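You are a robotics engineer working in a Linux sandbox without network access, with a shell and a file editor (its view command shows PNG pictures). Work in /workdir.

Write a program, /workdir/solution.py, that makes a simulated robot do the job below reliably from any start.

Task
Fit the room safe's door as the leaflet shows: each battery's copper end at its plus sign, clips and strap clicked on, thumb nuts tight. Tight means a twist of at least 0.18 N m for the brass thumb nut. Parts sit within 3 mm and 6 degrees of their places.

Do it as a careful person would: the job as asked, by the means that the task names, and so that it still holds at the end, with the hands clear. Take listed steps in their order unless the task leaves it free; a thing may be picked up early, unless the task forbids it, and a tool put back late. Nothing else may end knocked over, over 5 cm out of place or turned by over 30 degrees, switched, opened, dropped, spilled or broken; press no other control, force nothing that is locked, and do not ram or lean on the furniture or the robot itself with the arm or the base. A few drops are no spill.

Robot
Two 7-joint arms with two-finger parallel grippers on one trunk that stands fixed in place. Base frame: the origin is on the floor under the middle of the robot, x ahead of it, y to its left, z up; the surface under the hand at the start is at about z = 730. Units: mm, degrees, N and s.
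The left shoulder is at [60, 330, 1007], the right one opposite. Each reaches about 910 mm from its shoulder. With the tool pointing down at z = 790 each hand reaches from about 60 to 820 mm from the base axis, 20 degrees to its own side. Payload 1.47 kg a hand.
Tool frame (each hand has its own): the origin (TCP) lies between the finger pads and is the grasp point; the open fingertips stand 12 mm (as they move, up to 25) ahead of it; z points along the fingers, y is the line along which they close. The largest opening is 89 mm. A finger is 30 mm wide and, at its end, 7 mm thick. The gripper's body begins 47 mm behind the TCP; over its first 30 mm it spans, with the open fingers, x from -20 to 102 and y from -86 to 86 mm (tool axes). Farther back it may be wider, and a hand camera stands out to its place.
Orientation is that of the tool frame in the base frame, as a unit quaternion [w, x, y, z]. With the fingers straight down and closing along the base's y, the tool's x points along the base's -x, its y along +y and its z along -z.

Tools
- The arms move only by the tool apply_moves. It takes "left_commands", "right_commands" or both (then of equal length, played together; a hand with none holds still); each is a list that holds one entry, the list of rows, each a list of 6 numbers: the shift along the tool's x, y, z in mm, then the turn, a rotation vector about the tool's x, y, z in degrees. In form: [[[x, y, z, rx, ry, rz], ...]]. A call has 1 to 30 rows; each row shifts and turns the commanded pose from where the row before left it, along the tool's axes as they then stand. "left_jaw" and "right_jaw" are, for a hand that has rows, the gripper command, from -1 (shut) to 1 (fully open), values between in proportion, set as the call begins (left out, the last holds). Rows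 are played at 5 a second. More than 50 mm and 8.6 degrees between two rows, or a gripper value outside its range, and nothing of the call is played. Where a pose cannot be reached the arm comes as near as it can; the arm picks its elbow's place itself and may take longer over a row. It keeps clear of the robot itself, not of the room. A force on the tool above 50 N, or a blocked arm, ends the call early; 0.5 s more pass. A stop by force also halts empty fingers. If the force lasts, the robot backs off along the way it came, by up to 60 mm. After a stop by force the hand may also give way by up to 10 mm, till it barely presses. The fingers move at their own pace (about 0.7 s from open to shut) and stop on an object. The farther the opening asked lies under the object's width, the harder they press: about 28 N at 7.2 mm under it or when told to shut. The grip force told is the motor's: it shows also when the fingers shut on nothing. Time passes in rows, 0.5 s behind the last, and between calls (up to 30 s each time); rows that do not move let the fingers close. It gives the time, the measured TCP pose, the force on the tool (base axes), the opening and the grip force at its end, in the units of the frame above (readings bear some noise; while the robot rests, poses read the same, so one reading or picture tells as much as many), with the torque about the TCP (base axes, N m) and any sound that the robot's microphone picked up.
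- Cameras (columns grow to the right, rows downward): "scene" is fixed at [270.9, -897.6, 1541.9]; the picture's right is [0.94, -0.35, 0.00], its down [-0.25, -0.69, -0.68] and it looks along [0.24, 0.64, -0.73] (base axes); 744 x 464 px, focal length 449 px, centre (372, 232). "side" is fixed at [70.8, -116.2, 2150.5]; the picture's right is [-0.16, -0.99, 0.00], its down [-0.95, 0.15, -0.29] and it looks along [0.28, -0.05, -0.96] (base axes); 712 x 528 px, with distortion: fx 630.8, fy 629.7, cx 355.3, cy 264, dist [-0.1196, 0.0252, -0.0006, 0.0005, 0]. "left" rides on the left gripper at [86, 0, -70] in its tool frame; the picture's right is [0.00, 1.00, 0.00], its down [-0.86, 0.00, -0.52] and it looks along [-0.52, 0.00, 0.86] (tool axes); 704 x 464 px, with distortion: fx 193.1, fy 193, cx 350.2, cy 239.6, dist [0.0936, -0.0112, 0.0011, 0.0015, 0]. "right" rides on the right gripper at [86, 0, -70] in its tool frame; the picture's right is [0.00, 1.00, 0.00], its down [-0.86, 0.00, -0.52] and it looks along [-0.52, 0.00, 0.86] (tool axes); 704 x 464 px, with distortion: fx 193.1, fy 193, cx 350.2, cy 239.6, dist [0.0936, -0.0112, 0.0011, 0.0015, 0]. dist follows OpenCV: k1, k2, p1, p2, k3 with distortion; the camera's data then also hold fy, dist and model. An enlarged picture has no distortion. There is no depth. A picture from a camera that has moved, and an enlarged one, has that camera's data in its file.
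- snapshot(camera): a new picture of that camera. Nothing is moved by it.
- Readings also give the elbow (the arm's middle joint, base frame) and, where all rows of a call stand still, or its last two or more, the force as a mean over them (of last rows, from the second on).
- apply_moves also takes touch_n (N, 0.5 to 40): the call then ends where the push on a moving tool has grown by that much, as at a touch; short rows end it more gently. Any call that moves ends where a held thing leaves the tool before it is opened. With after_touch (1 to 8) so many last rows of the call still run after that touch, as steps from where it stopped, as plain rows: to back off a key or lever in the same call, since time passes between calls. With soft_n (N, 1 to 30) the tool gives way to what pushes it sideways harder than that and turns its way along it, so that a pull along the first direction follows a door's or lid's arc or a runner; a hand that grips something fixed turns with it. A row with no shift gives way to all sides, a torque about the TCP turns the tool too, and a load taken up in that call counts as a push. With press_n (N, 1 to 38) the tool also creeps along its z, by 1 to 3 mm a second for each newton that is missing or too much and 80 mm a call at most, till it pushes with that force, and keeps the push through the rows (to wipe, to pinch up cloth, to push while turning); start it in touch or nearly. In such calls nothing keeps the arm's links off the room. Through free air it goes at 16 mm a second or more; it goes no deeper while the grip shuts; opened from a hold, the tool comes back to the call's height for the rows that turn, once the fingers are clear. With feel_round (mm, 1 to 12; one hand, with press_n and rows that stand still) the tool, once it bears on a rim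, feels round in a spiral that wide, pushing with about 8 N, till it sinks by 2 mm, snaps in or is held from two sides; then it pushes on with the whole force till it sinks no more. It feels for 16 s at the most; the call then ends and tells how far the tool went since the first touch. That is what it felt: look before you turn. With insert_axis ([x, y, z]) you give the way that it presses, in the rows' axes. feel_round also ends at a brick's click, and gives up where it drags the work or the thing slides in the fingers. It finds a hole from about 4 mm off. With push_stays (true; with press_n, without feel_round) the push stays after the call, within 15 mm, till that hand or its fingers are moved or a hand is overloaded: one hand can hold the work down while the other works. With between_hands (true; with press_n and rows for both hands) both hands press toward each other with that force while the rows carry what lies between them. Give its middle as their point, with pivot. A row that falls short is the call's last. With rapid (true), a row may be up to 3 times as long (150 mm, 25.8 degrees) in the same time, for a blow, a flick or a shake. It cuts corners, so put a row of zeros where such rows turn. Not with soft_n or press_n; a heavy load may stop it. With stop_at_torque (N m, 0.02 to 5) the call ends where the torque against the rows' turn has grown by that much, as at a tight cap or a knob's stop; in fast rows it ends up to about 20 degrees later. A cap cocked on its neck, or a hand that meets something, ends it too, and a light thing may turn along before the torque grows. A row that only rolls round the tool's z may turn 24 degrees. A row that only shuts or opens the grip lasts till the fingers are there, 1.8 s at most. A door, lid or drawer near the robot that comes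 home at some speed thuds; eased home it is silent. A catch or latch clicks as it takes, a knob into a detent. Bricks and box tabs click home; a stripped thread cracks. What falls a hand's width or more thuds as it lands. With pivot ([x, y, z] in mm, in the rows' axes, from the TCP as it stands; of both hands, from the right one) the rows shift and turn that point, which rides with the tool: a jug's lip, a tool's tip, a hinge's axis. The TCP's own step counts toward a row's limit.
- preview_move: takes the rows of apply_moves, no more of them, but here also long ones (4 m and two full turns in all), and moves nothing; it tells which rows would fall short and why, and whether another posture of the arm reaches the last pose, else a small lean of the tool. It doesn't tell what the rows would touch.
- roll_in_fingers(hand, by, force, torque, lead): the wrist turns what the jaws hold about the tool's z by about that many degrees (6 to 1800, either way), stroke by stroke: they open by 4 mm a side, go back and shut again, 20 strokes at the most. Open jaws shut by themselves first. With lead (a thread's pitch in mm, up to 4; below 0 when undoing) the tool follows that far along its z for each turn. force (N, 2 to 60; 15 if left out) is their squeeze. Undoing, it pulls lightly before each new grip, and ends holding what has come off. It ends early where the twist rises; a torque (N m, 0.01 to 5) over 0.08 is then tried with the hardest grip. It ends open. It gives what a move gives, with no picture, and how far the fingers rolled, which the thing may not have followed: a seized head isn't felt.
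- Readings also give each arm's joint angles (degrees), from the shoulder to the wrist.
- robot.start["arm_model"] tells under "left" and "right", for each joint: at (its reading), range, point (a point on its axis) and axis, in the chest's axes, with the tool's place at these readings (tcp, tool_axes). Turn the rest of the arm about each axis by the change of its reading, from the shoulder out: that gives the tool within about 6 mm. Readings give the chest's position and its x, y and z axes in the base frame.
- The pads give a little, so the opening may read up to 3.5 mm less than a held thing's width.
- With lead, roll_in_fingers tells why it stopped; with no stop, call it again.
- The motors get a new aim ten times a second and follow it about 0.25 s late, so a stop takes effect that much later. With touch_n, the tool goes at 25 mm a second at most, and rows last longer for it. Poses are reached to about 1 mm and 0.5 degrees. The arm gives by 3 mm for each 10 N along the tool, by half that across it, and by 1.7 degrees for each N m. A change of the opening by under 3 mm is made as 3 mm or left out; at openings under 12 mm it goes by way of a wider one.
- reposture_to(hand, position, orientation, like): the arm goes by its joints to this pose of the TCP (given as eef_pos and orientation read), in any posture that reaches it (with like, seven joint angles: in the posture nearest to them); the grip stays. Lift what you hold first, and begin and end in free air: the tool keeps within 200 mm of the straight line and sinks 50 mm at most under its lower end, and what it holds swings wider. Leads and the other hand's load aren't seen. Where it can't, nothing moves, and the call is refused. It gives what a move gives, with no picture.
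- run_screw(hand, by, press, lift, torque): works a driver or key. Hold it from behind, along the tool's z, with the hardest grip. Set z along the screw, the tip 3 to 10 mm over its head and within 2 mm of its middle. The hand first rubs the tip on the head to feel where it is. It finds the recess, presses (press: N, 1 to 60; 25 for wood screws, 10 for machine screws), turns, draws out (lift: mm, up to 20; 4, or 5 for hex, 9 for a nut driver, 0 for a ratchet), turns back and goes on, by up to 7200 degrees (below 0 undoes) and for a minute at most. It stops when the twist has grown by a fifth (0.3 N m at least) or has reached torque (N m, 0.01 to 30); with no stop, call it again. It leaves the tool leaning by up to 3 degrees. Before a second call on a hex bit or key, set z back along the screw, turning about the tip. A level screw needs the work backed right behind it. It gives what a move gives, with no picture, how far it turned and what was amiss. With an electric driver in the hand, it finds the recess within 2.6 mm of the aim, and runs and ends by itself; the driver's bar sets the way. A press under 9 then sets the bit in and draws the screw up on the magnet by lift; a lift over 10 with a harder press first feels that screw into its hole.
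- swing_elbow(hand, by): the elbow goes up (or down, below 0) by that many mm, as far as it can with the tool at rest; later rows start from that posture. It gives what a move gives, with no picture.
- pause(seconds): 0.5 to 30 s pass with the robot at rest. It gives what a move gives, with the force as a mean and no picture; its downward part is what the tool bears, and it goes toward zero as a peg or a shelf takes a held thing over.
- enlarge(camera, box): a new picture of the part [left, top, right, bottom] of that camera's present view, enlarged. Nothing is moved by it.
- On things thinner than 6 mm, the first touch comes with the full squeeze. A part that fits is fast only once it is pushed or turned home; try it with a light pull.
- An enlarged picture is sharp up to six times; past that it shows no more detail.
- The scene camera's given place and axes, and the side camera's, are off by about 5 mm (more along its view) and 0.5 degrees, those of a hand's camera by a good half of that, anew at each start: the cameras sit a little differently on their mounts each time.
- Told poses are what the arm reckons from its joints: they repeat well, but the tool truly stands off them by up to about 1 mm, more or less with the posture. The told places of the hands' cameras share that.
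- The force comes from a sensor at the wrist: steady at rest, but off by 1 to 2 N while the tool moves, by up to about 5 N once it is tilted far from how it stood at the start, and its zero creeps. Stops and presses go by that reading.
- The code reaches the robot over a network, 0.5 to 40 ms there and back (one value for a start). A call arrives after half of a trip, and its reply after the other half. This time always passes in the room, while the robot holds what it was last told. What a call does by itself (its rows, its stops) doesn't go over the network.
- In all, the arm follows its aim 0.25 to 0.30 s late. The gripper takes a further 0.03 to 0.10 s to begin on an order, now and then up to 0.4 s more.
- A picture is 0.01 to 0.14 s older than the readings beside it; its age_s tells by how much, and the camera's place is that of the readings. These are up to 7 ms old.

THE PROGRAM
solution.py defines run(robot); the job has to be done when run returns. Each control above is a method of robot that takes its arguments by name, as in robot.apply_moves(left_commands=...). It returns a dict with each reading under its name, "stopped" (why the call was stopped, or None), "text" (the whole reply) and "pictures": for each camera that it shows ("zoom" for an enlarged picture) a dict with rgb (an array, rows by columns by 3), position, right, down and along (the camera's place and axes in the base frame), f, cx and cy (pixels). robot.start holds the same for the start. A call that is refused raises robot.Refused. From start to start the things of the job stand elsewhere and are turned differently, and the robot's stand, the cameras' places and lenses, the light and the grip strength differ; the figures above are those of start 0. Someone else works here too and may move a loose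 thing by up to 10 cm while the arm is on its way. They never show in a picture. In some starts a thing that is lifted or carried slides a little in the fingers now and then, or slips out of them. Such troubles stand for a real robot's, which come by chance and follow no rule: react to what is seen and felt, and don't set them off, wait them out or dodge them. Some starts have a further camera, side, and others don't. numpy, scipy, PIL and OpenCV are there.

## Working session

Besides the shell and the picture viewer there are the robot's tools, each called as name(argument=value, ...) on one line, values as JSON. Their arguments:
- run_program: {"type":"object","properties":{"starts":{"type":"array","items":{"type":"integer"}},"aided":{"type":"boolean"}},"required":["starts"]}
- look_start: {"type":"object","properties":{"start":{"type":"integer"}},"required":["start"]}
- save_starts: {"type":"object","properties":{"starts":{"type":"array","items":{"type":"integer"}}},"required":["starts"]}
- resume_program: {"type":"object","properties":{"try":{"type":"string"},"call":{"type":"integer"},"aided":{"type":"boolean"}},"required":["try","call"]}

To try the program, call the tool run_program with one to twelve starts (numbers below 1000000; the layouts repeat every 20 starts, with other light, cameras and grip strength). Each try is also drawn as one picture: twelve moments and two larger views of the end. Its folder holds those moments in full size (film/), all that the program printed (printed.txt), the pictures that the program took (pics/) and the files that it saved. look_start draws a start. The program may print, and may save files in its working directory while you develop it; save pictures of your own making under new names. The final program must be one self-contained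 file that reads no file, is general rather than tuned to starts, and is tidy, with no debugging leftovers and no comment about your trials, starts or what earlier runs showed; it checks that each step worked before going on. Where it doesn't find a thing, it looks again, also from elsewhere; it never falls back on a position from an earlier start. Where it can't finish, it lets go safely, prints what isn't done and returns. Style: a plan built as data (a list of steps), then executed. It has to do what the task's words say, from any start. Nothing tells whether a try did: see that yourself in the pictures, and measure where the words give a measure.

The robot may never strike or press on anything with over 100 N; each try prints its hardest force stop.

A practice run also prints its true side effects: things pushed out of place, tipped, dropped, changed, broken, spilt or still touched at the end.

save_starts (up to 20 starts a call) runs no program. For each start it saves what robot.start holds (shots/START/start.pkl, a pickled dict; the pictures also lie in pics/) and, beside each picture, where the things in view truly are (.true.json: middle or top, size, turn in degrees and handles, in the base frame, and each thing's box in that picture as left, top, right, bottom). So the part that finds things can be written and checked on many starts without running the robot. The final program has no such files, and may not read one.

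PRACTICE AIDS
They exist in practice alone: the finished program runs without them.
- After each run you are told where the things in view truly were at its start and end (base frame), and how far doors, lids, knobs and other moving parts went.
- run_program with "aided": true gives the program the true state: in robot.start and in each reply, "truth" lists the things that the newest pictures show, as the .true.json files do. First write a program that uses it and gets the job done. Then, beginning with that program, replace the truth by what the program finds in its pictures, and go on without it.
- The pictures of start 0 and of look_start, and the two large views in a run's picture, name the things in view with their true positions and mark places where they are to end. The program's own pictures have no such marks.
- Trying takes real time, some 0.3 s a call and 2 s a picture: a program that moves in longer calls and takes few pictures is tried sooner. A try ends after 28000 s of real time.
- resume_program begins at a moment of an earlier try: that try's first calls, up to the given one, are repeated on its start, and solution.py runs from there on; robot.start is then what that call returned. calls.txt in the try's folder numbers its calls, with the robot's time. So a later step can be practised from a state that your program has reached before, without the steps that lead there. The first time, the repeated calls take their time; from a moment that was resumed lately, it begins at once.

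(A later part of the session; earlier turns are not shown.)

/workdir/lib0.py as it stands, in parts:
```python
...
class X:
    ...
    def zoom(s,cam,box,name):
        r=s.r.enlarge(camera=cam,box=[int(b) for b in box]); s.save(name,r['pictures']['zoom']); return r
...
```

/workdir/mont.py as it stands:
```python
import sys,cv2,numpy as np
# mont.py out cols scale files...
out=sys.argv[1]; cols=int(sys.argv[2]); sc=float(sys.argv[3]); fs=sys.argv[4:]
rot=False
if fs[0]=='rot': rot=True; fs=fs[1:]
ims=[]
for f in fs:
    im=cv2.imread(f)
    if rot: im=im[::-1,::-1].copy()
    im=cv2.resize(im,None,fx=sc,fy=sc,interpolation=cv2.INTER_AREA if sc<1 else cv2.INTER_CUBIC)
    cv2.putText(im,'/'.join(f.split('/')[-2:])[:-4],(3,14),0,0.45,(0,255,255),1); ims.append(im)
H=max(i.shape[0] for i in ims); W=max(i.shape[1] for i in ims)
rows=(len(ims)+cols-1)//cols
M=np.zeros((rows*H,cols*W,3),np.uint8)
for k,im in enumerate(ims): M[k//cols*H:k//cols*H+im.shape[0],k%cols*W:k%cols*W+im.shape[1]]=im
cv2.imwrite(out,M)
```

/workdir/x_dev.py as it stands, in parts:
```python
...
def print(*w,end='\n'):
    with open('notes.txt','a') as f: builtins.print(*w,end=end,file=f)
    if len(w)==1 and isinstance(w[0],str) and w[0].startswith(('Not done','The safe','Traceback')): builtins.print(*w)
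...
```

```bash
cd /workdir && cat src/i_work.py
```

```text
# ---------------------------------------------------------------- the work

@dataclass(frozen=True)
class Step:
    """One part to fit."""
    name: str
    kind: Kind
    seat: tuple  # x, y, z and yaw in the door's frame. With no yaw, the plus sign tells it.
    lead: float  # So far over its seat the part may first meet something.
    finish: str = "rest"
    stand: float = 0.0  # So far over its seat it stands when it is to be finished.
    pushes: tuple = (6, 11)  # The forces that ease it in; more would tip a long part in the fingers.


PLAN = [
    Step("first locking bar", BAR, (113.8, 48, 9, 0), 18.5),
    Step("second locking bar", BAR, (113.8, -48, 9, 0), 18.5),
    Step("first clip", CLIP, (123, 48, 17.8, 0), 10, "click"),
    Step("second clip", CLIP, (123, -48, 17.8, 0), 10, "click"),
    Step("yoke", YOKE, (71.8, 0, 27, 0), 12.5, pushes=(4,)),
    Step("key barrel", BARREL, (-52, 72, 5, 0), 9),
    Step("motor", MOTOR, (-8.8, 34, 5, 0), 5),
    Step("small gear", SMALL_GEAR, (20, -33, 7, 6), 18),
    Step("large gear", LARGE_GEAR, (20, 4, 7.6, 0), 17.5),
    Step("circuit board", BOARD, (-34, -50, 11, 0), 7),
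    *(Step(f"battery {n}", BATTERY, (-110, slot, 7.4, None), 9.5, "drop", 4.4)
      for n, slot in enumerate(SLOTS, 1)),
    Step("battery strap", STRAP, (-110, 0, 13.6, 0), 9, "click", 1.0),
    Step("gear bridge", BRIDGE, (20, 0, 27, 0), 13.5, pushes=(4,)),
    Step("first thumb nut", NUT, (20, 72, 31, 0), 9.5, "screw", 6.4),
    Step("second thumb nut", NUT, (20, -72, 31, 0), 9.5, "screw", 6.4),
]
LEAN_TO_FINISH = {"rest": 40, "drop": 30, "click": 10, "screw": 0}
PROBES = [[np.zeros(3), *(bearing(first + angle) * radius for angle in (0, 180, 90, 270))]
          for first, radius in ((0, 0.9), (45, 1.4))]
TIGHT = 0.3  # N m
ATTEMPTS = 9
TROUBLES = (Trouble, ValueError, IndexError, cv2.error)  # A picture that shows too little spoils the sums.


class Fitter:
    """Carries out a plan, with whichever hand suits each part."""

    def __init__(self, robot, plan):
        self.plan = plan
        self.arms = [Arm(robot, "left"), Arm(robot, "right")]
        self.bench = Bench(Counter(step.kind for step in plan))
        self.planner = Planner(self.bench, self.arms)
        self.lookout = Lookout(self.bench, self.planner)
        self.plus = None
        self.last_seen = None  # Where the part in work was when its exact pose was lost.
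        self.finished = set()  # Steps whose part was let go in its seat.
        self.door_known = False

    def seat_of(self, step):
        """A step's seat in the door's frame."""
        x, y, z, yaw = step.seat
        return flat(x, y, z, self.plus[y] if yaw is None else yaw)

    # Taking and leaving

    def take(self, move):
        arm, part, hold = move.arm, move.part, move.hold
        self.bench.loose.remove(part)
        self.planner.tried.append(hold)
        self.last_seen = part.middle
        hover = self.planner.cruising(backed(part.frame @ hold.tool, 28))
        self.planner.travel(arm, hover, width=hold.width + move.play)
        arm.lift_elbow()
        self.lookout.see_part(arm, part)
        tool = part.frame @ hold.tool
        arm.go(backed(tool, 28))
        if arm.move(tool, step=5, touch_n=6) and np.linalg.norm(arm.aim[:3, 3] - tool[:3, 3]) > 2:
            raise Trouble(f"the fingers met something on their way to the {part.kind.name}")
        arm.grip = hold.width
        arm.set_width(hold.width - 10)
        note("  grip", hold.width, move.play, arm.read("width"), arm.read("grip_force"), arm.read("contact_force"), arm.read("joint angles"), arm.measured()[:3, 3] - tool[:3, 3], tool[:3, 3])  #dev
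        if not arm.holding or arm.read("width") > hold.width + 2.5:
            raise Trouble(f"the fingers didn't close on the {part.kind.name}")
        self.lookout.see_grip(arm, part)

    def lift(self, arm):
        """Lift the load gently out of what it may be caught in; tells whether it came free."""
        return not arm.move(raised(arm.aim, 20), step=3, touch_n=12)

    def let_go(self, arm, play):
        """Open the fingers by play and draw them clear."""
        arm.load, self.last_seen = None, carry(arm.measured(), (0, 0, 20))
        arm.set_width(max(arm.read("width"), arm.grip) + play)
        self.draw_back(arm)

    def draw_back(self, arm):
        back = backed(arm.aim, 28)
        arm.go(back, self.planner.cruising(back), step=20)

    def set_down(self, arm, frame):
        """Leave the load on the table at a pose; tells whether the place was free."""
        kind, tool = arm.load.kind, frame @ inverse(arm.load.frame)
        self.planner.travel(arm, raised(tool, 32))
        if not arm.move(raised(tool, 8), step=5, touch_n=5):
            arm.move(raised(tool, -5), step=1.5, touch_n=3)
        if not arm.holding:
            raise Trouble(f"the {kind.name} has slipped out")
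        if arm.aim[2, 3] > tool[2, 3] + 8:
            return False
        self.let_go(arm, 8)
        return True

    def free_hand(self, arm):
        """After a trouble: set down what the hand still holds, and get it clear."""
        if arm.load and arm.holding and (arm.aim[2, 3] > TABLE + 110 or self.lift(arm)):
            kind = arm.load.kind
            arm.go(self.planner.cruising(arm.aim, arm.load))
            self.lookout.see_load(arm, 15)
            hold = Hold(kind, inverse(arm.load.frame), arm.grip, 0, False)
            part = Thing(kind, arm.aim @ arm.load.frame)
            for frame, _ in islice(self.planner.places(arm, part, hold), 0, 12, 3):
                if self.set_down(arm, frame):
                    return
            raise Trouble(f"there is no place for the {kind.name}")
        if arm.load or lowest(fingers(20), arm.aim) < TABLE + CRUISE - 10:
            taken, slipped = self.last_seen, not arm.holding
            self.let_go(arm, 6 * (arm.read("width") < arm.grip + 3))
            if slipped and taken is not None:
                # The hand has gone on a little since the part fell.
                back = taken - self.last_seen
                self.last_seen += unit(back) * min(np.linalg.norm(back), 45)

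    # Fitting

    def line_up(self, arm, step, seat):
        """Bring the load exactly over a seat, given in the door's frame, by pictures of both."""
        def over(height):
            return raised(self.bench.door.frame @ seat, height) @ inverse(arm.load.frame)

        self.planner.travel(arm, self.planner.cruising(over(step.lead + 10), arm.load))
        for looks in range(4):
            picture, square = self.lookout.see_load(arm, 25)
            if not square:
                raise Trouble(f"the {step.kind.name} has slid in the fingers")
            held = picture.tool @ arm.load.frame
            self.lookout.see_door(picture, 2 if looks else 4, [(step.kind.rough, held)])
            arm.mount = inverse(picture.told) @ picture.camera
            goal = over(step.lead + 4)
            miss = np.abs(outline_of(step.kind, goal @ arm.load.frame) - outline_of(step.kind, held)).max()
            note("  line", round(miss, 2))  #dev
            arm.go(goal, step=25)
            if looks and miss < 2:
                return
        raise Trouble(f"the {step.kind.name} won't line up")

    def lower(self, arm, step, seat, probes):
        """Lower the load into its seat; tells whether it is in. From a rim it hops to the next probe."""
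        kind, arm.heard = step.kind, ""
        for count, probe in enumerate(probes):
            # A gear also turns by part of a tooth, so as to mesh.
            spin = kind.period * count * 0.4 % kind.period if 0 < kind.period < 90 else 0
            goal = self.bench.door.frame @ shifted(seat @ flat(0, 0, step.stand, spin), probe)
            tool = goal @ inverse(arm.load.frame)
            if count:
                clear = raised(arm.aim, 3.5)
                arm.go(clear, raised(tool, clear[2, 3] - tool[2, 3]), step=4)
            for force in step.pushes:
                arm.move(raised(tool, 0 if step.finish == "drop" else -4), step=2, touch_n=force)
                note("  down" if force == step.pushes[0] and not count else f"  again{count}", arm.measured()[:3, 3] - tool[:3, 3], arm.read("contact_force"), arm.heard)  #dev
                if not arm.holding:
                    raise Trouble(f"the {kind.name} has slipped out")
                down = arm.measured()[2, 3] - tool[2, 3] < min(0.36 * (step.lead - step.stand), 4.0)
                if down and (step.finish != "screw" or self.holds_fast(arm)):
                    return True
        return False

    def holds_fast(self, arm):
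        """Whether the load stays where it is under a light pull."""
        for _ in range(3):
            pressing, here = arm.read("contact_force")[2] > 2, arm.aim
            stopped = arm.move(raised(here, 5), step=0.5, touch_n=3.5)
            note("  pull", bool(stopped), arm.measured()[:3, 3] - here[:3, 3], arm.read("contact_force"), arm.heard)  #dev
            if not (stopped and pressing):
                break
        return stopped and arm.holding

    def click(self, arm, step):
        """Push harder and harder till the part snaps on; then try it with a light pull."""
        bottom = raised(arm.aim, -14)
        for force in (12, 15, 18, 21, 24, 28):
            if "snap" not in arm.heard:
                arm.move(bottom, step=1, touch_n=force)
                note("  push", force, arm.measured()[:3, 3] - bottom[:3, 3] - (0, 0, 14), arm.read("contact_force"), arm.heard)  #dev
        if not self.holds_fast(arm):
            raise Trouble(f"the {step.kind.name} didn't click on")

    def screw(self, arm, step):
        """Run a nut down its stud till the twist has risen to tight."""
        arm.load, wrist, stopped = None, arm.read("joint angles")[6], None
        for _ in range(5):
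            if not stopped:
                stopped = arm.call("roll_in_fingers", hand=arm.name, by=1800, force=15, torque=TIGHT,
                                   lead=1.0)
                note("  roll", stopped, arm.reading.get("fingers rolled"), arm.read("eef_pos"), arm.read("joint angles"), arm.heard)  #dev
        arm.roll(wrist - arm.read("joint angles")[6])
        if "torque" not in (stopped or ""):
            raise Trouble(f"the {step.kind.name} didn't get tight ({stopped or 'it goes on turning'})")

    def insert(self, move, step):
        """Take a part to its seat, fasten it and let it go."""
        arm, door = move.arm, self.bench.door
        seat = inverse(door.frame) @ raised(move.goal, -step.stand)
        off = inverse(move.goal) @ move.part.frame
        begun = move.part.perched and in_place(step.kind, raised(off, -off[2, 3]))
        self.take(move)
        if begun:
            seat = min(alike(step.kind, seat),
                       key=lambda frame: np.linalg.norm(door.frame @ frame - move.part.frame))
        elif move.part.perched and not self.lift(arm):
            raise Trouble(f"the {step.kind.name} is caught")
        if not (begun and self.lower(arm, step, seat, PROBES[0][:1])):
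            for probes in PROBES:
                self.line_up(arm, step, seat)
                if self.lower(arm, step, seat, probes):
                    break
                if not self.lift(arm):
                    raise Trouble(f"the {step.kind.name} is caught")
            else:
                raise Trouble(f"the {step.kind.name} doesn't go in")
        if step.finish in ("click", "screw"):
            getattr(self, step.finish)(arm, step)
        self.finished.add(step)
        self.let_go(arm, 0 if step.finish == "screw" else RELEASE - 1)
        picture = arm.look_at(outline_of(step.kind, door.frame @ seat), 25)
        if not self.lookout.is_seated(picture, step.kind, seat):
            raise Trouble(f"the {step.kind.name} doesn't look seated")
        self.tick_off(step)

    def tick_off(self, step):
        self.bench.fitted[step] = Thing(step.kind, self.bench.door.frame @ self.seat_of(step))
        self.last_seen = None
        self.planner.tried.clear()

    # Keeping track

    def find_door(self, but):
        """Look over the table till the door and the leaflet are found, and read the plus signs.

        Parts are noted on the way, but for a kind of which one may lie any way up.
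        """
        bench = self.bench
        for views in SURVEYS:
            self.lookout.survey(views, but=but)
            if bench.door and bench.leaflet and (self.plus or not bench.lacking()):
                break
        if not (bench.door and bench.leaflet):
            raise Lost("the door and the leaflet aren't both to be found")
        self.plus = self.plus or self.lookout.read_plus_signs()
        self.door_known = True

    def looks_seated(self, step):
        seat = self.seat_of(step)
        middle = carry(self.bench.door.frame @ seat, step.kind.middle)
        return any(self.lookout.is_seated(picture, step.kind, seat)
                   for picture in self.lookout.pictures_of(middle, step.kind.size + 25, 2))

    def inspect(self):
        """Look over the parts fitted so far, and take up again the steps that are in doubt."""
        bench = self.bench
        pictures = [picture for x in (-80, 80)
                    for picture in self.lookout.pictures_of(carry(bench.door.frame, (x, 0, 15)), 105, 1)]
        for step in list(bench.fitted):
            part = bench.fitted.pop(step)
            if any(self.lookout.is_seated(picture, step.kind, self.seat_of(step))
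                   for picture in sorted(pictures, key=lambda picture: -picture.shows(part))):
                self.tick_off(step)

    def carry_out(self, step):
        """Get a step done, from whatever state it is in; tells whether a part had to be moved."""
        bench = self.bench
        for arm in self.arms:
            self.free_hand(arm)
        if not self.door_known:
            self.find_door(None if self.last_seen is None else step.kind)
        fastened = step in self.finished or step.finish in ("rest", "drop")
        if step in self.finished:
            if self.looks_seated(step):
                self.tick_off(step)
                return False
            self.finished.discard(step)
            self.last_seen = (bench.door.frame @ self.seat_of(step))[:3, 3]
        for _ in range(5):
            parts = [part for part in bench.loose if part.kind is step.kind]
            if not parts or self.last_seen is not None and bench.lacking()[step.kind]:
                parts = [self.lookout.find(step.kind, self.last_seen)]
            seat = bench.door.frame @ self.seat_of(step)
            if fastened and in_place(step.kind, inverse(seat) @ parts[0].frame):
                bench.loose.remove(parts[0])
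                self.tick_off(step)
                return False
            move = self.planner.choose(parts, raised(seat, step.stand), LEAN_TO_FINISH[step.finish])
            if not move:
                self.last_seen = parts[0].middle
                bench.loose.remove(parts[0])
                raise Trouble(f"there is no way to take the {step.kind.name}")
            note(" direct" if move.to_seat else " ferry", move.arm.name, move.hold.width, round(move.hold.lean), move.play, round(move.cost, 1), move.goal[:3, 3], slant(move.goal[:3, 2]).round(), "pick", slant(-(move.part.frame @ move.hold.tool)[:3, 2]).round(), "put", slant(-(move.goal @ move.hold.tool)[:3, 2]).round())  #dev
            if move.to_seat:
                self.insert(move, step)
                return True
            (self.ferry if move.hold.width else self.roll_over)(move)
        raise Trouble(f"the {step.kind.name} won't come to lie so that it can be fitted")

    def ferry(self, move):
        """Take a part and set it down where, or how, it is better to take."""
        arm = move.arm
        self.take(move)
        if move.part.perched and not self.lift(arm):
            raise Trouble(f"the {move.part.kind.name} is caught")
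        self.planner.travel(arm, self.planner.cruising(move.goal @ inverse(arm.load.frame), arm.load))
        self.lookout.see_load(arm, 15)
        if not self.set_down(arm, move.goal):
            raise Trouble(f"something lies where the {move.part.kind.name} was to go")
        if stands(move.part.kind, move.goal):
            self.bench.loose.append(Thing(move.part.kind, move.goal))
            self.last_seen = None

    def roll_over(self, move):
        """Press on a part with the shut fingertips and roll it along the table."""
        arm, part, tool = move.arm, move.part, move.part.frame @ move.hold.tool
        self.bench.loose.remove(part)
        self.planner.tried.append(move.hold)
        self.last_seen = part.middle
        self.planner.travel(arm, raised(tool, 45), width=0)
        if arm.move(raised(tool, 6), raised(tool, -5), step=4, touch_n=4) and arm.aim[2, 3] < tool[2, 3] + 4:
            pressed, way = raised(arm.aim, -2), bearing(heading(-part.frame[:3, 2]))
            arm.move(pressed, shifted(pressed, way * STROKE), step=2)
        note("  rolled", arm.measured()[:3, 3] - tool[:3, 3], arm.read("contact_force"))  #dev
        self.draw_back(arm)

    def work(self):
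        """Do the steps in their order; returns those that aren't done."""
        for arm in self.arms:
            with suppress(Trouble):
                arm.go(raised(arm.aim, max(0.0, arm.berth[2, 3] - arm.aim[2, 3])))
                arm.reposture(arm.berth)
        troubles = Counter()
        while ((left := [step for step in self.plan if step not in self.bench.fitted])
               and troubles[left[0]] < ATTEMPTS):
            try:
                note("STEP", left[0].name, max(arm.reading["time"] for arm in self.arms))  #dev
                if self.carry_out(left[0]) and (troubles[left[0]] or len(left) == 1):
                    self.inspect()
            except TROUBLES as trouble:
                print(f"{left[0].name}: {trouble}")
                if not isinstance(trouble, Trouble): print(traceback.format_exc())  #dev
                troubles[left[0]] += ATTEMPTS // 2 + 1 if isinstance(trouble, Lost) else 1
                self.door_known &= not isinstance(trouble, DoorMoved) and troubles[left[0]] % 3 > 0
        return left

    def withdraw(self):
        for arm in self.arms:
            try:
                self.free_hand(arm)
                self.planner.park(arm)
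            except TROUBLES as trouble:
                print(f"The {arm.name} hand isn't parked: {trouble}")


def run(robot):
    fitter = Fitter(robot, PLAN)
    left = fitter.work()
    fitter.withdraw()
    print("Not done: " + ", ".join(step.name for step in left) if left else "The safe's door is fitted.")
```

```bash
cd /workdir && F=""; for s in 98 99 100 101 102 103; do F="$F $(ls runs/041_start$s/pics/*zoom.png | tail -2 | tr '\n' ' ')"; done; python mont.py tmp/m.png 4 0.5 $F; python -c "
import cv2; print(cv2.imread('tmp/m.png').shape)"
```

```text
(690, 1408, 3)
```

View /workdir/tmp/m.png

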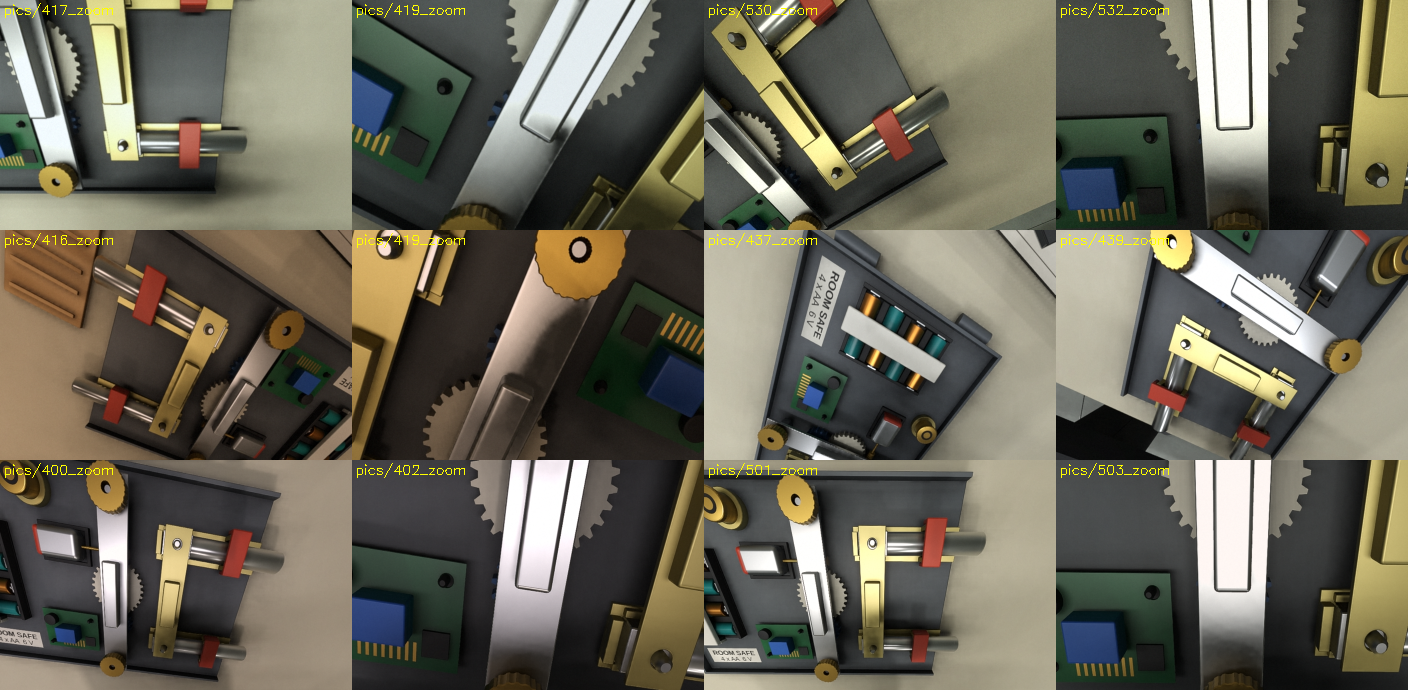

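```bash
cd /workdir && F=""; for s in 98 99 100 101 102 103; do n=3; [ $s = 101 ] && n=2; F="$F $(ls runs/041_start$s/pics/*zoom.png | tail -$n | head -1)"; done; python mont.py tmp/m.png 3 0.7 $F
```

```text
(no output)
```

View /workdir/tmp/m.png

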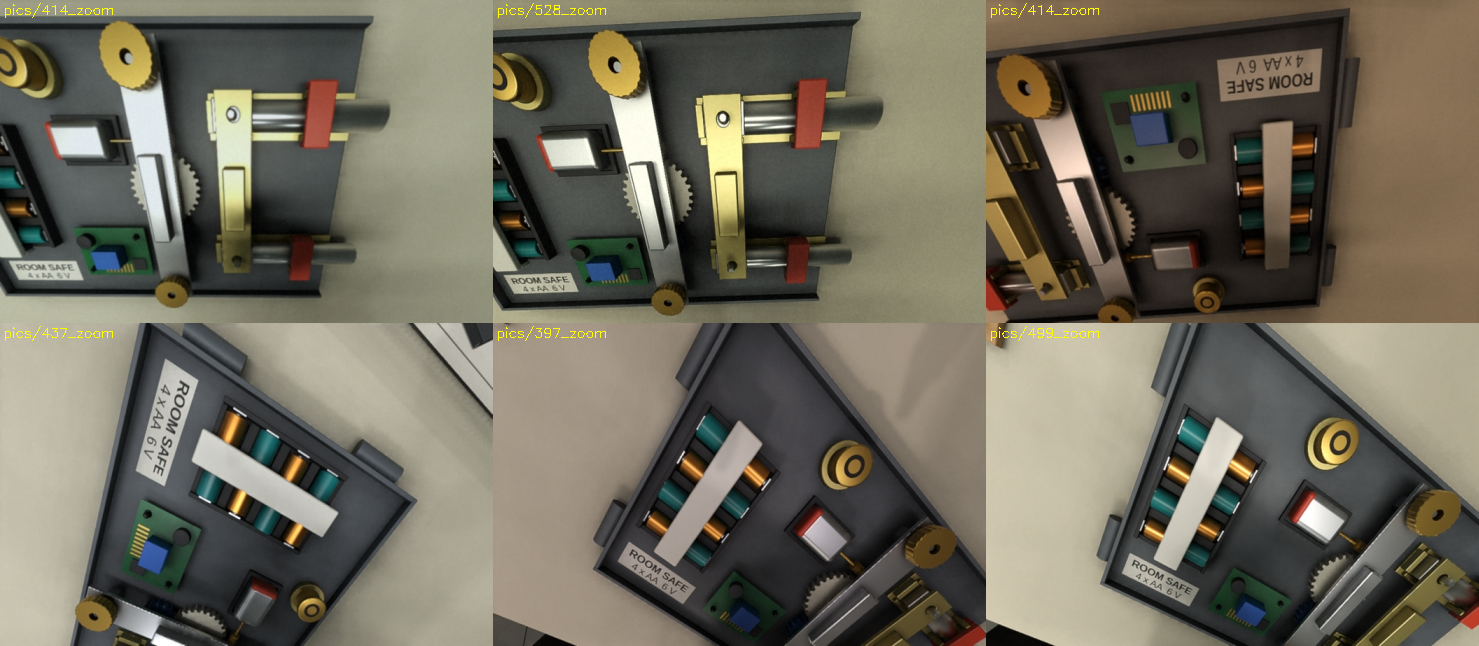

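run_program(starts=[104,105,106,107,108,109])

```text
start 104: the program ran to its end; ended at 877 s after 386 calls; force stops 0; side effects: none; picture: runs/042_start104/film.png
truly, at the start (base frame, mm): safe door middle [478.0, -225.0, 750.0], turned -84.0 degrees; locking bar middle [407.0, -493.0, 745.0], turned -168.0 degrees; locking bar middle [598.0, -569.0, 745.0], turned 118.0 degrees; yoke middle [439.0, -644.0, 738.0], turned -96.0 degrees; large gear middle [461.0, 44.0, 738.0], turned -77.0 degrees; small gear middle [336.0, -91.0, 738.0], turned -78.0 degrees; worm motor middle [659.0, 179.0, 740.0], turned 109.0 degrees; circuit board middle [369.0, 114.0, 739.0], turned -78.0 degrees; key barrel middle [444.0, 236.0, 743.0], turned -45.0 degrees; double-a battery middle [529.0, 74.0, 743.0], turned -97.0 degrees; double-a battery middle [459.0, -18.0, 737.0], turned -156.0 degrees; double-a battery middle [624.0, -23.0, 737.0], turned 20.0 degrees; double-a battery middle [721.0, 48.0, 737.0], turned 16.0 degrees; gear bridge middle [647.0, -175.0, 738.0], turned -11.0 degrees; guide clip middle [479.0, -549.0, 737.0], turned -56.0 degrees; guide clip middle [551.0, -487.0, 737.0], turned -105.0 degrees
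truly, at the end (base frame, mm): safe door middle [478.0, -225.0, 750.0], turned -84.0 degrees; locking bar middle [538.0, -339.0, 754.0], turned -84.0 degrees; locking bar middle [442.0, -347.0, 754.0], turned -84.0 degrees; yoke middle [485.0, -301.0, 765.0], turned -84.0 degrees; large gear middle [485.0, -250.0, 745.0], turned -89.0 degrees; small gear middle [448.0, -253.0, 745.0], turned -135.0 degrees; worm motor middle [512.0, -217.0, 745.0], turned -84.0 degrees; circuit board middle [426.0, -202.0, 750.0], turned -84.0 degrees; key barrel middle [545.0, -171.0, 748.0], turned -104.0 degrees; double-a battery middle [457.0, -121.0, 744.0], turned -84.0 degrees; double-a battery middle [479.0, -120.0, 744.0], turned 96.0 degrees; double-a battery middle [501.0, -117.0, 744.0], turned -84.0 degrees; double-a battery middle [435.0, -123.0, 744.0], turned 95.0 degrees; gear bridge middle [481.0, -250.0, 765.0], turned -84.0 degrees; guide clip middle [538.0, -348.0, 755.0], turned -84.0 degrees; guide clip middle [443.0, -357.0, 755.0], turned -84.0 degrees
motor: the motor isn't where it was
The safe's door is fitted.

start 105: the program ran to its end; ended at 807 s after 374 calls; force stops 0; side effects: none; picture: runs/042_start105/film.png
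truly, at the start (base frame, mm): safe door middle [443.0, -283.0, 750.0], turned 106.0 degrees; locking bar middle [702.0, -540.0, 745.0], turned -20.0 degrees; locking bar middle [373.0, -558.0, 745.0], turned 73.0 degrees; yoke middle [473.0, -606.0, 738.0], turned 39.0 degrees; large gear middle [630.0, -257.0, 738.0], turned 1.0 degrees; small gear middle [735.0, 1.0, 738.0], turned -24.0 degrees; worm motor middle [397.0, 201.0, 740.0], turned -15.0 degrees; circuit board middle [545.0, 163.0, 739.0], turned -91.0 degrees; key barrel middle [421.0, -8.0, 743.0], turned 89.0 degrees; double-a battery middle [466.0, -75.0, 737.0], turned -180.0 degrees; double-a battery middle [504.0, 11.0, 743.0], turned -98.0 degrees; double-a battery middle [623.0, -117.0, 737.0], turned 13.0 degrees; double-a battery middle [633.0, 0.0, 737.0], turned -105.0 degrees; gear bridge middle [561.0, -578.0, 738.0], turned -1.0 degrees; guide clip middle [352.0, -652.0, 737.0], turned -149.0 degrees; guide clip middle [438.0, -707.0, 737.0], turned 136.0 degrees
truly, at the end (base frame, mm): safe door middle [443.0, -283.0, 750.0], turned 106.0 degrees; locking bar middle [364.0, -181.0, 754.0], turned 106.0 degrees; locking bar middle [456.0, -155.0, 754.0], turned 106.0 degrees; yoke middle [422.0, -208.0, 765.0], turned 106.0 degrees; large gear middle [432.0, -260.0, 745.0], turned 24.0 degrees; small gear middle [468.0, -250.0, 745.0], turned -112.0 degrees; worm motor middle [412.0, -296.0, 745.0], turned 106.0 degrees; circuit board middle [499.0, -296.0, 750.0], turned 106.0 degrees; key barrel middle [386.0, -347.0, 748.0], turned 44.0 degrees; double-a battery middle [439.0, -392.0, 744.0], turned 106.0 degrees; double-a battery middle [503.0, -375.0, 744.0], turned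 -74.0 degrees; double-a battery middle [482.0, -380.0, 744.0], turned 106.0 degrees; double-a battery middle [461.0, -386.0, 744.0], turned -74.0 degrees; gear bridge middle [436.0, -259.0, 765.0], turned 105.0 degrees; guide clip middle [454.0, -146.0, 755.0], turned -74.0 degrees; guide clip middle [362.0, -172.0, 755.0], turned -74.0 degrees
The safe's door is fitted.

start 106: the program ran to its end; ended at 918 s after 410 calls; force stops 0; side effects: none; picture: runs/042_start106/film.png
truly, at the start (base frame, mm): safe door middle [393.0, -159.0, 750.0], turned -90.0 degrees; locking bar middle [238.0, -215.0, 745.0], turned 88.0 degrees; locking bar middle [547.0, -524.0, 745.0], turned -79.0 degrees; yoke middle [300.0, -428.0, 738.0], turned -163.0 degrees; large gear middle [247.0, -29.0, 738.0], turned 110.0 degrees; small gear middle [342.0, 118.0, 738.0], turned -16.0 degrees; worm motor middle [364.0, 239.0, 740.0], turned -171.0 degrees; circuit board middle [272.0, 248.0, 739.0], turned -115.0 degrees; key barrel middle [229.0, -114.0, 743.0], turned -126.0 degrees; double-a battery middle [259.0, 151.0, 737.0], turned -134.0 degrees; double-a battery middle [499.0, 51.0, 737.0], turned -7.0 degrees; double-a battery middle [635.0, 141.0, 737.0], turned 89.0 degrees; double-a battery middle [543.0, -1.0, 737.0], turned 55.0 degrees; gear bridge middle [395.0, -469.0, 738.0], turned 2.0 degrees; guide clip middle [326.0, -534.0, 737.0], turned -28.0 degrees; guide clip middle [353.0, -604.0, 737.0], turned 179.0 degrees
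truly, at the end (base frame, mm): safe door middle [393.0, -159.0, 750.0], turned -90.0 degrees; locking bar middle [345.0, -278.0, 754.0], turned -90.0 degrees; locking bar middle [441.0, -279.0, 754.0], turned -90.0 degrees; yoke middle [392.0, -236.0, 765.0], turned -90.0 degrees; large gear middle [396.0, -184.0, 745.0], turned 73.0 degrees; small gear middle [360.0, -185.0, 745.0], turned -43.0 degrees; worm motor middle [427.0, -155.0, 745.0], turned -90.0 degrees; circuit board middle [343.0, -131.0, 750.0], turned -90.0 degrees; key barrel middle [465.0, -112.0, 748.0], turned -160.0 degrees; double-a battery middle [426.0, -54.0, 744.0], turned -90.0 degrees; double-a battery middle [359.0, -55.0, 744.0], turned 90.0 degrees; double-a battery middle [404.0, -54.0, 744.0], turned 90.0 degrees; double-a battery middle [382.0, -54.0, 744.0], turned -90.0 degrees; gear bridge middle [393.0, -184.0, 765.0], turned 90.0 degrees; guide clip middle [441.0, -287.0, 755.0], turned 90.0 degrees; guide clip middle [345.0, -287.0, 755.0], turned -90.0 degrees
battery strap: the strap didn't click on
The safe's door is fitted.

start 107: the program ran to its end; ended at 1055 s after 451 calls; force stops 0; side effects: none; picture: runs/042_start107/film.png
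truly, at the start (base frame, mm): safe door middle [440.0, -299.0, 750.0], turned 89.0 degrees; locking bar middle [363.0, -571.0, 745.0], turned -45.0 degrees; locking bar middle [319.0, -767.0, 745.0], turned -57.0 degrees; yoke middle [272.0, -412.0, 738.0], turned -5.0 degrees; large gear middle [342.0, -62.0, 738.0], turned -39.0 degrees; small gear middle [500.0, 110.0, 738.0], turned 113.0 degrees; worm motor middle [745.0, -15.0, 740.0], turned 50.0 degrees; circuit board middle [395.0, 67.0, 739.0], turned 27.0 degrees; key barrel middle [304.0, -280.0, 743.0], turned -101.0 degrees; double-a battery middle [409.0, -71.0, 737.0], turned 95.0 degrees; double-a battery middle [507.0, -24.0, 743.0], turned -101.0 degrees; double-a battery middle [502.0, -101.0, 737.0], turned -167.0 degrees; double-a battery middle [594.0, -105.0, 737.0], turned -1.0 degrees; gear bridge middle [443.0, -597.0, 738.0], turned 2.0 degrees; guide clip middle [283.0, -575.0, 737.0], turned -144.0 degrees; guide clip middle [545.0, -717.0, 737.0], turned 108.0 degrees
truly, at the end (base frame, mm): safe door middle [441.0, -300.0, 750.0], turned 89.0 degrees; locking bar middle [492.0, -182.0, 754.0], turned 89.0 degrees; locking bar middle [395.0, -181.0, 754.0], turned 89.0 degrees; yoke middle [443.0, -224.0, 765.0], turned 89.0 degrees; large gear middle [437.0, -275.0, 745.0], turned -96.0 degrees; small gear middle [474.0, -276.0, 745.0], turned 62.0 degrees; worm motor middle [406.0, -303.0, 745.0], turned 88.0 degrees; circuit board middle [490.0, -330.0, 750.0], turned 89.0 degrees; key barrel middle [368.0, -345.0, 748.0], turned -103.0 degrees; double-a battery middle [405.0, -404.0, 744.0], turned 89.0 degrees; double-a battery middle [449.0, -405.0, 744.0], turned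 89.0 degrees; double-a battery middle [427.0, -405.0, 744.0], turned -91.0 degrees; double-a battery middle [471.0, -406.0, 744.0], turned -92.0 degrees; gear bridge middle [441.0, -275.0, 765.0], turned 89.0 degrees; guide clip middle [492.0, -173.0, 755.0], turned -91.0 degrees; guide clip middle [396.0, -170.0, 755.0], turned -91.0 degrees
first locking bar: the fingers didn't close on the locking bar
first locking bar: the right arm didn't get there (stopped in row 4 (right hand): the held thing left the tool; the commanded pose is now the measured one)
battery strap: the strap didn't click on
The safe's door is fitted.

start 108: the program ran to its end; ended at 749 s after 334 calls; force stops 0; side effects: none; picture: runs/042_start108/film.png
truly, at the start (base frame, mm): safe door middle [390.0, -336.0, 750.0], turned 15.0 degrees; locking bar middle [341.0, -769.0, 745.0], turned -59.0 degrees; locking bar middle [266.0, -562.0, 745.0], turned -88.0 degrees; yoke middle [415.0, -579.0, 738.0], turned 86.0 degrees; large gear middle [322.0, -47.0, 738.0], turned -70.0 degrees; small gear middle [305.0, -139.0, 738.0], turned 180.0 degrees; worm motor middle [341.0, 71.0, 740.0], turned 103.0 degrees; circuit board middle [469.0, 129.0, 739.0], turned 28.0 degrees; key barrel middle [571.0, 134.0, 743.0], turned 21.0 degrees; double-a battery middle [424.0, -47.0, 743.0], turned -90.0 degrees; double-a battery middle [418.0, -132.0, 737.0], turned -97.0 degrees; double-a battery middle [563.0, -129.0, 737.0], turned 67.0 degrees; double-a battery middle [501.0, -122.0, 737.0], turned 14.0 degrees; gear bridge middle [499.0, -748.0, 738.0], turned -89.0 degrees; guide clip middle [240.0, -790.0, 737.0], turned -67.0 degrees; guide clip middle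 [319.0, -654.0, 737.0], turned -133.0 degrees
truly, at the end (base frame, mm): safe door middle [390.0, -335.0, 750.0], turned 15.0 degrees; locking bar middle [493.0, -258.0, 754.0], turned 15.0 degrees; locking bar middle [517.0, -351.0, 754.0], turned 15.0 degrees; yoke middle [465.0, -315.0, 765.0], turned 15.0 degrees; large gear middle [414.0, -325.0, 745.0], turned -131.0 degrees; small gear middle [424.0, -361.0, 745.0], turned 157.0 degrees; worm motor middle [378.0, -303.0, 745.0], turned 15.0 degrees; circuit board middle [375.0, -391.0, 750.0], turned 15.0 degrees; key barrel middle [327.0, -278.0, 748.0], turned 1.0 degrees; double-a battery middle [292.0, -373.0, 744.0], turned 15.0 degrees; double-a battery middle [287.0, -352.0, 744.0], turned -165.0 degrees; double-a battery middle [298.0, -394.0, 744.0], turned -165.0 degrees; double-a battery middle [280.0, -331.0, 744.0], turned 15.0 degrees; gear bridge middle [415.0, -329.0, 765.0], turned -165.0 degrees; guide clip middle [502.0, -256.0, 755.0], turned 15.0 degrees; guide clip middle [527.0, -349.0, 755.0], turned 15.0 degrees
battery 2: the battery doesn't look seated
The safe's door is fitted.

start 109: the program ran to its end; ended at 795 s after 358 calls; force stops 0; side effects: none; picture: runs/042_start109/film.png
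truly, at the start (base frame, mm): safe door middle [487.0, -172.0, 750.0], turned -89.0 degrees; locking bar middle [360.0, -279.0, 745.0], turned 93.0 degrees; locking bar middle [471.0, -523.0, 745.0], turned 46.0 degrees; yoke middle [582.0, -547.0, 738.0], turned 174.0 degrees; large gear middle [636.0, -67.0, 738.0], turned -171.0 degrees; small gear middle [574.0, 276.0, 738.0], turned 32.0 degrees; worm motor middle [345.0, -40.0, 740.0], turned 105.0 degrees; circuit board middle [353.0, 61.0, 739.0], turned -10.0 degrees; key barrel middle [367.0, 272.0, 743.0], turned 142.0 degrees; double-a battery middle [481.0, 128.0, 737.0], turned 57.0 degrees; double-a battery middle [417.0, 150.0, 737.0], turned 117.0 degrees; double-a battery middle [684.0, 194.0, 737.0], turned 173.0 degrees; double-a battery middle [735.0, 175.0, 737.0], turned 87.0 degrees; gear bridge middle [759.0, -507.0, 738.0], turned 59.0 degrees; guide clip middle [504.0, -638.0, 737.0], turned 0.0 degrees; guide clip middle [336.0, -571.0, 737.0], turned -174.0 degrees
truly, at the end (base frame, mm): safe door middle [487.0, -173.0, 750.0], turned -89.0 degrees; locking bar middle [441.0, -292.0, 754.0], turned -89.0 degrees; locking bar middle [537.0, -292.0, 754.0], turned -89.0 degrees; yoke middle [488.0, -250.0, 765.0], turned -89.0 degrees; large gear middle [492.0, -198.0, 745.0], turned 177.0 degrees; small gear middle [455.0, -199.0, 745.0], turned -19.0 degrees; worm motor middle [521.0, -168.0, 745.0], turned -89.0 degrees; circuit board middle [437.0, -145.0, 750.0], turned -89.0 degrees; key barrel middle [559.0, -125.0, 748.0], turned 113.0 degrees; double-a battery middle [519.0, -67.0, 744.0], turned -89.0 degrees; double-a battery middle [497.0, -68.0, 744.0], turned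 91.0 degrees; double-a battery middle [476.0, -68.0, 744.0], turned -90.0 degrees; double-a battery middle [453.0, -69.0, 744.0], turned 91.0 degrees; gear bridge middle [489.0, -198.0, 765.0], turned 91.0 degrees; guide clip middle [537.0, -301.0, 755.0], turned 91.0 degrees; guide clip middle [441.0, -302.0, 755.0], turned -89.0 degrees
The safe's door is fitted.
```

```bash
cd /workdir; cmp solution.py runs/042_start109/solution.py && echo same; F=""; for s in 104 105 106 107 108 109; do F="$F $(ls runs/042_start$s/pics/*zoom.png | tail -4 | tr '\n' ' ')"; done; python mont.py tmp/m.png 4 0.5 $F
```

```text
same
```

View /workdir/tmp/m.png

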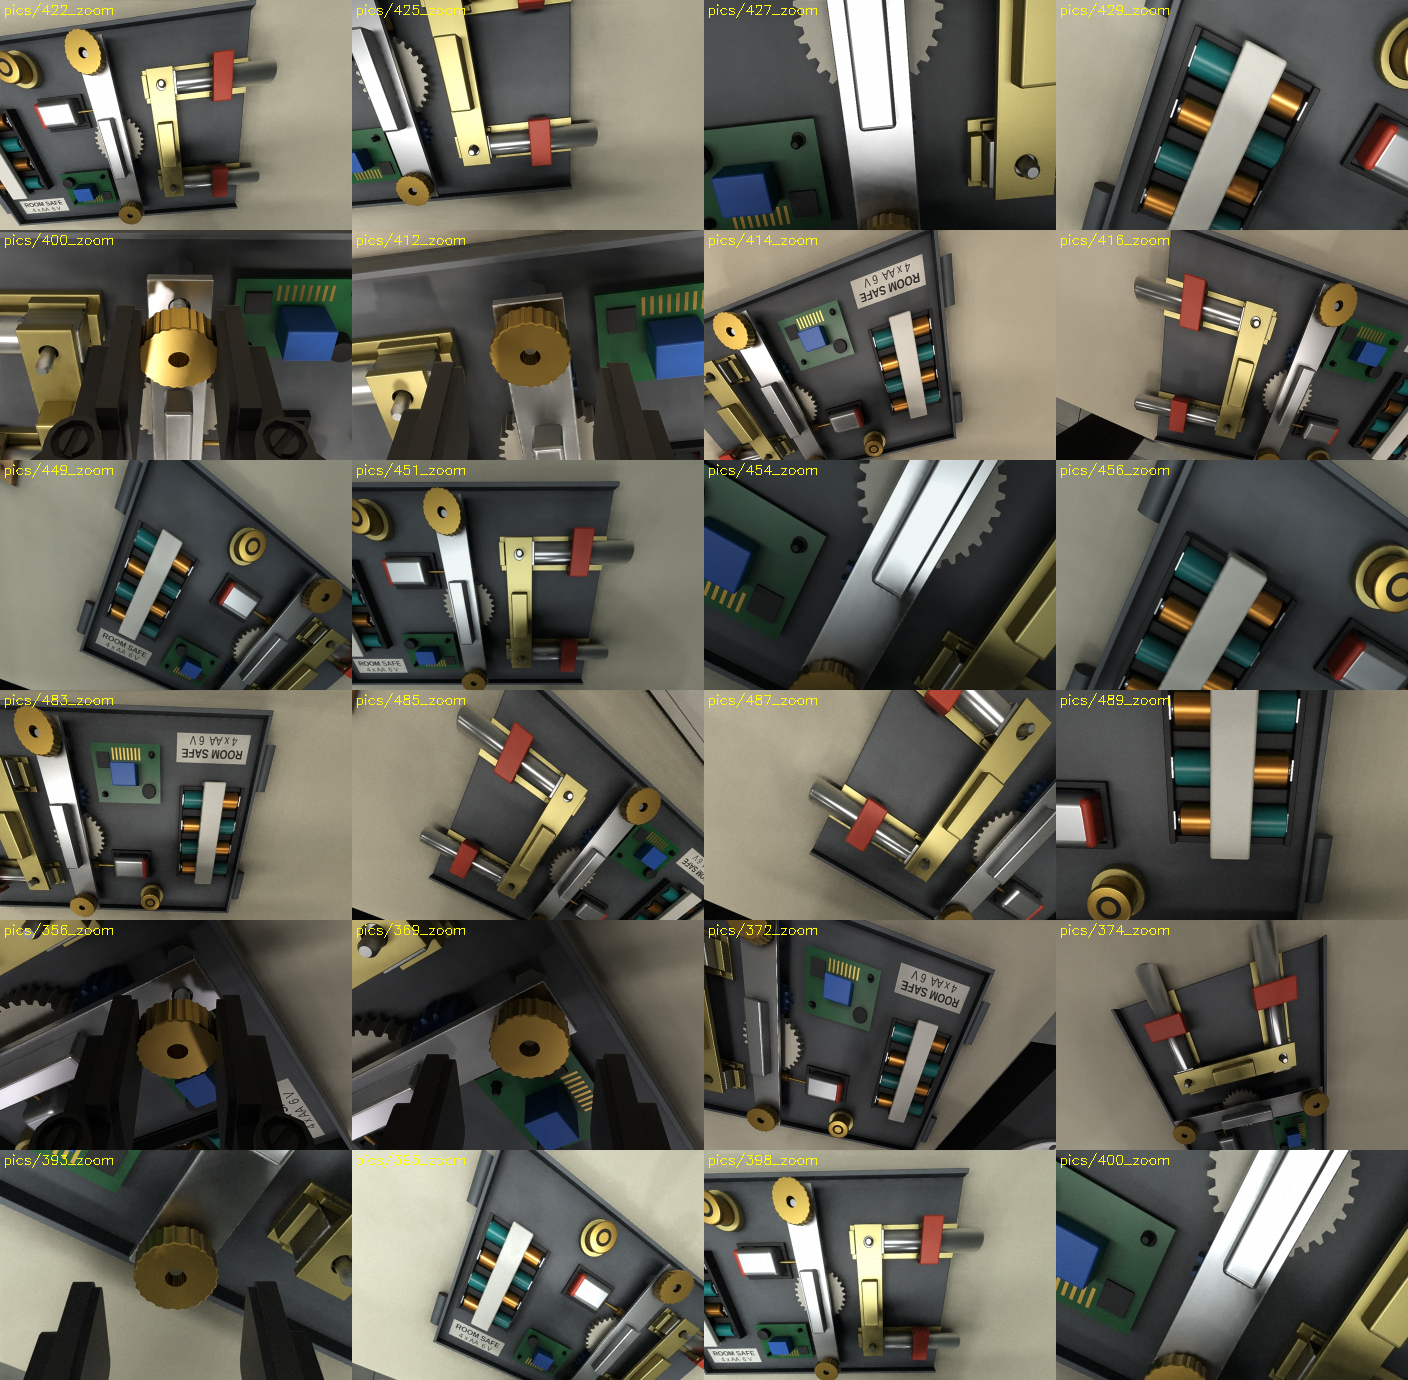

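```bash
cd /workdir && grep -n "def read_plus_signs" -A32 solution.py; for r in 041_start103 042_start106 042_start107; do echo $r; ls runs/$r/pics/*zoom.png | sed 's/.*\///; s/_zoom.png//' | tr '\n' ' ' | tail -c 260; echo; grep -n roll_in runs/$r/calls.txt | head -1; done
```

```text
1914:    def read_plus_signs(self):
1915-        """For each battery slot, the yaw in the door's frame that points to its yellow plus."""
1916-        yellow = Counter()
1917-        for picture in self.pictures_of(carry(self.bench.door.frame, (-100, 0, 8)), 65, 3):
1918-            self.see_door(picture, 7)
1919-            for slot, side in product(SLOTS, (1, -1)):
1920-                patch = [(-110 + side * x, slot + y, 7.4)
1921-                         for x in np.arange(13, 20, 0.4) for y in np.arange(-2.6, 2.7, 0.4)]
1922-                pixels = picture.project(carry(self.bench.door.frame, patch))
1923-                colours = np.log(sample(picture.rgb, pixels) + 8.0)
1924-                yellow[slot] += side * np.percentile(colours[:, 0] - colours[:, 2], 90)
1925-            if all(abs(yellow[slot]) > 0.3 for slot in SLOTS):
1926-                return {slot: 0 if yellow[slot] > 0 else 180 for slot in SLOTS}
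1927-        raise Trouble("the plus signs can't be read")
1928-
1929-    def see_part(self, arm, part):
1930-        """Look from near at a part that is about to be taken, and note exactly where it lies."""
1931-        kind, others = part.kind, self.bench.near(part.middle, 120, part)
1932-        picture = arm.look_at(outline_of(kind, part.frame), 22)
1933-        pin_down(picture, part, others)
1934-        if part.score < 0.42 or mistaken(picture, part, others):
1935-            raise Trouble(f"the {kind.name} isn't where it was")
1936-
1937-    def see_grip(self, arm, part):
1938-        """Note how a part sits in the fingers that have just closed on it."""
1939-        kind = part.kind
1940-        picture = arm.look_at(outline_of(kind, part.frame), 8)
1941-        pads, others = pad_frame(picture.tool, arm.grip), self.bench.near(part.middle, 100)
1942-        tilting, spin = 6 if part.perched or part.tilt > 10 else 0.5, kind.period if part.tilt < 10 else 360
1943-        firm, shoved = (fit(kind.shape, part.frame, [picture], leeway, others, pads)
1944-                        for leeway in ((1, 3, 0.8, tilting, tilting, min(4, spin)),
1945-                                       (4, 4, 1.5, 2 * tilting, 2 * tilting, min(12, spin))))
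1946-        frame, score = shoved if shoved[1] > firm[1] + 0.15 else firm
041_start103
241 244 248 250 252 264 266 271 277 281 283 285 290 293 297 300 302 304 306 319 324 329 331 333 338 345 349 352 354 359 361 366 368 370 392 400 402 404 406 408 414 418 420 422 432 434 436 438 442 444 446 451 453 458 460 462 474 476 480 483 485 497 499 501 503 
421:421 725.1 s roll_in_fingers
042_start106
215 217 219 225 232 236 238 240 246 248 252 254 256 261 264 268 270 272 277 283 287 289 291 297 302 307 309 311 316 318 322 324 326 341 348 350 353 355 357 363 367 369 371 380 382 384 386 390 392 394 400 402 406 408 410 423 426 430 432 434 447 449 451 454 456 
372:372 621.6 s roll_in_fingers
042_start107
254 256 260 262 264 269 272 276 278 280 286 288 292 295 297 302 304 308 311 313 322 324 328 330 332 337 340 344 346 348 362 369 371 374 376 378 381 385 387 389 398 400 402 404 409 411 413 418 420 424 426 428 445 448 452 454 461 465 467 469 481 483 485 487 489 
402:402 750.5 s roll_in_fingers
```

```bash
cd /workdir && python - <<'E'
import glob,cv2,numpy as np,os
rows=[]
for r in ('041_start103','042_start106','042_start107'):
    fs=sorted(glob.glob(f'runs/{r}/pics/*zoom.png'))
    print(r,len(fs))
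    sel=fs[-36:-14] if r!='041_start103' else fs[-35:-13]
    ims=[]
    for f in sel[:21]:
        im=cv2.resize(cv2.imread(f),(220,145),interpolation=cv2.INTER_AREA); cv2.putText(im,r[-3:]+'/'+os.path.basename(f)[:3],(2,12),0,0.4,(0,255,255),1); ims.append(im)
    for k in range(0,21,7): rows.append(np.hstack(ims[k:k+7]))
cv2.imwrite('tmp/m.png',np.vstack(rows))
E
```

```text
041_start103 131
042_start106 120
042_start107 140
```

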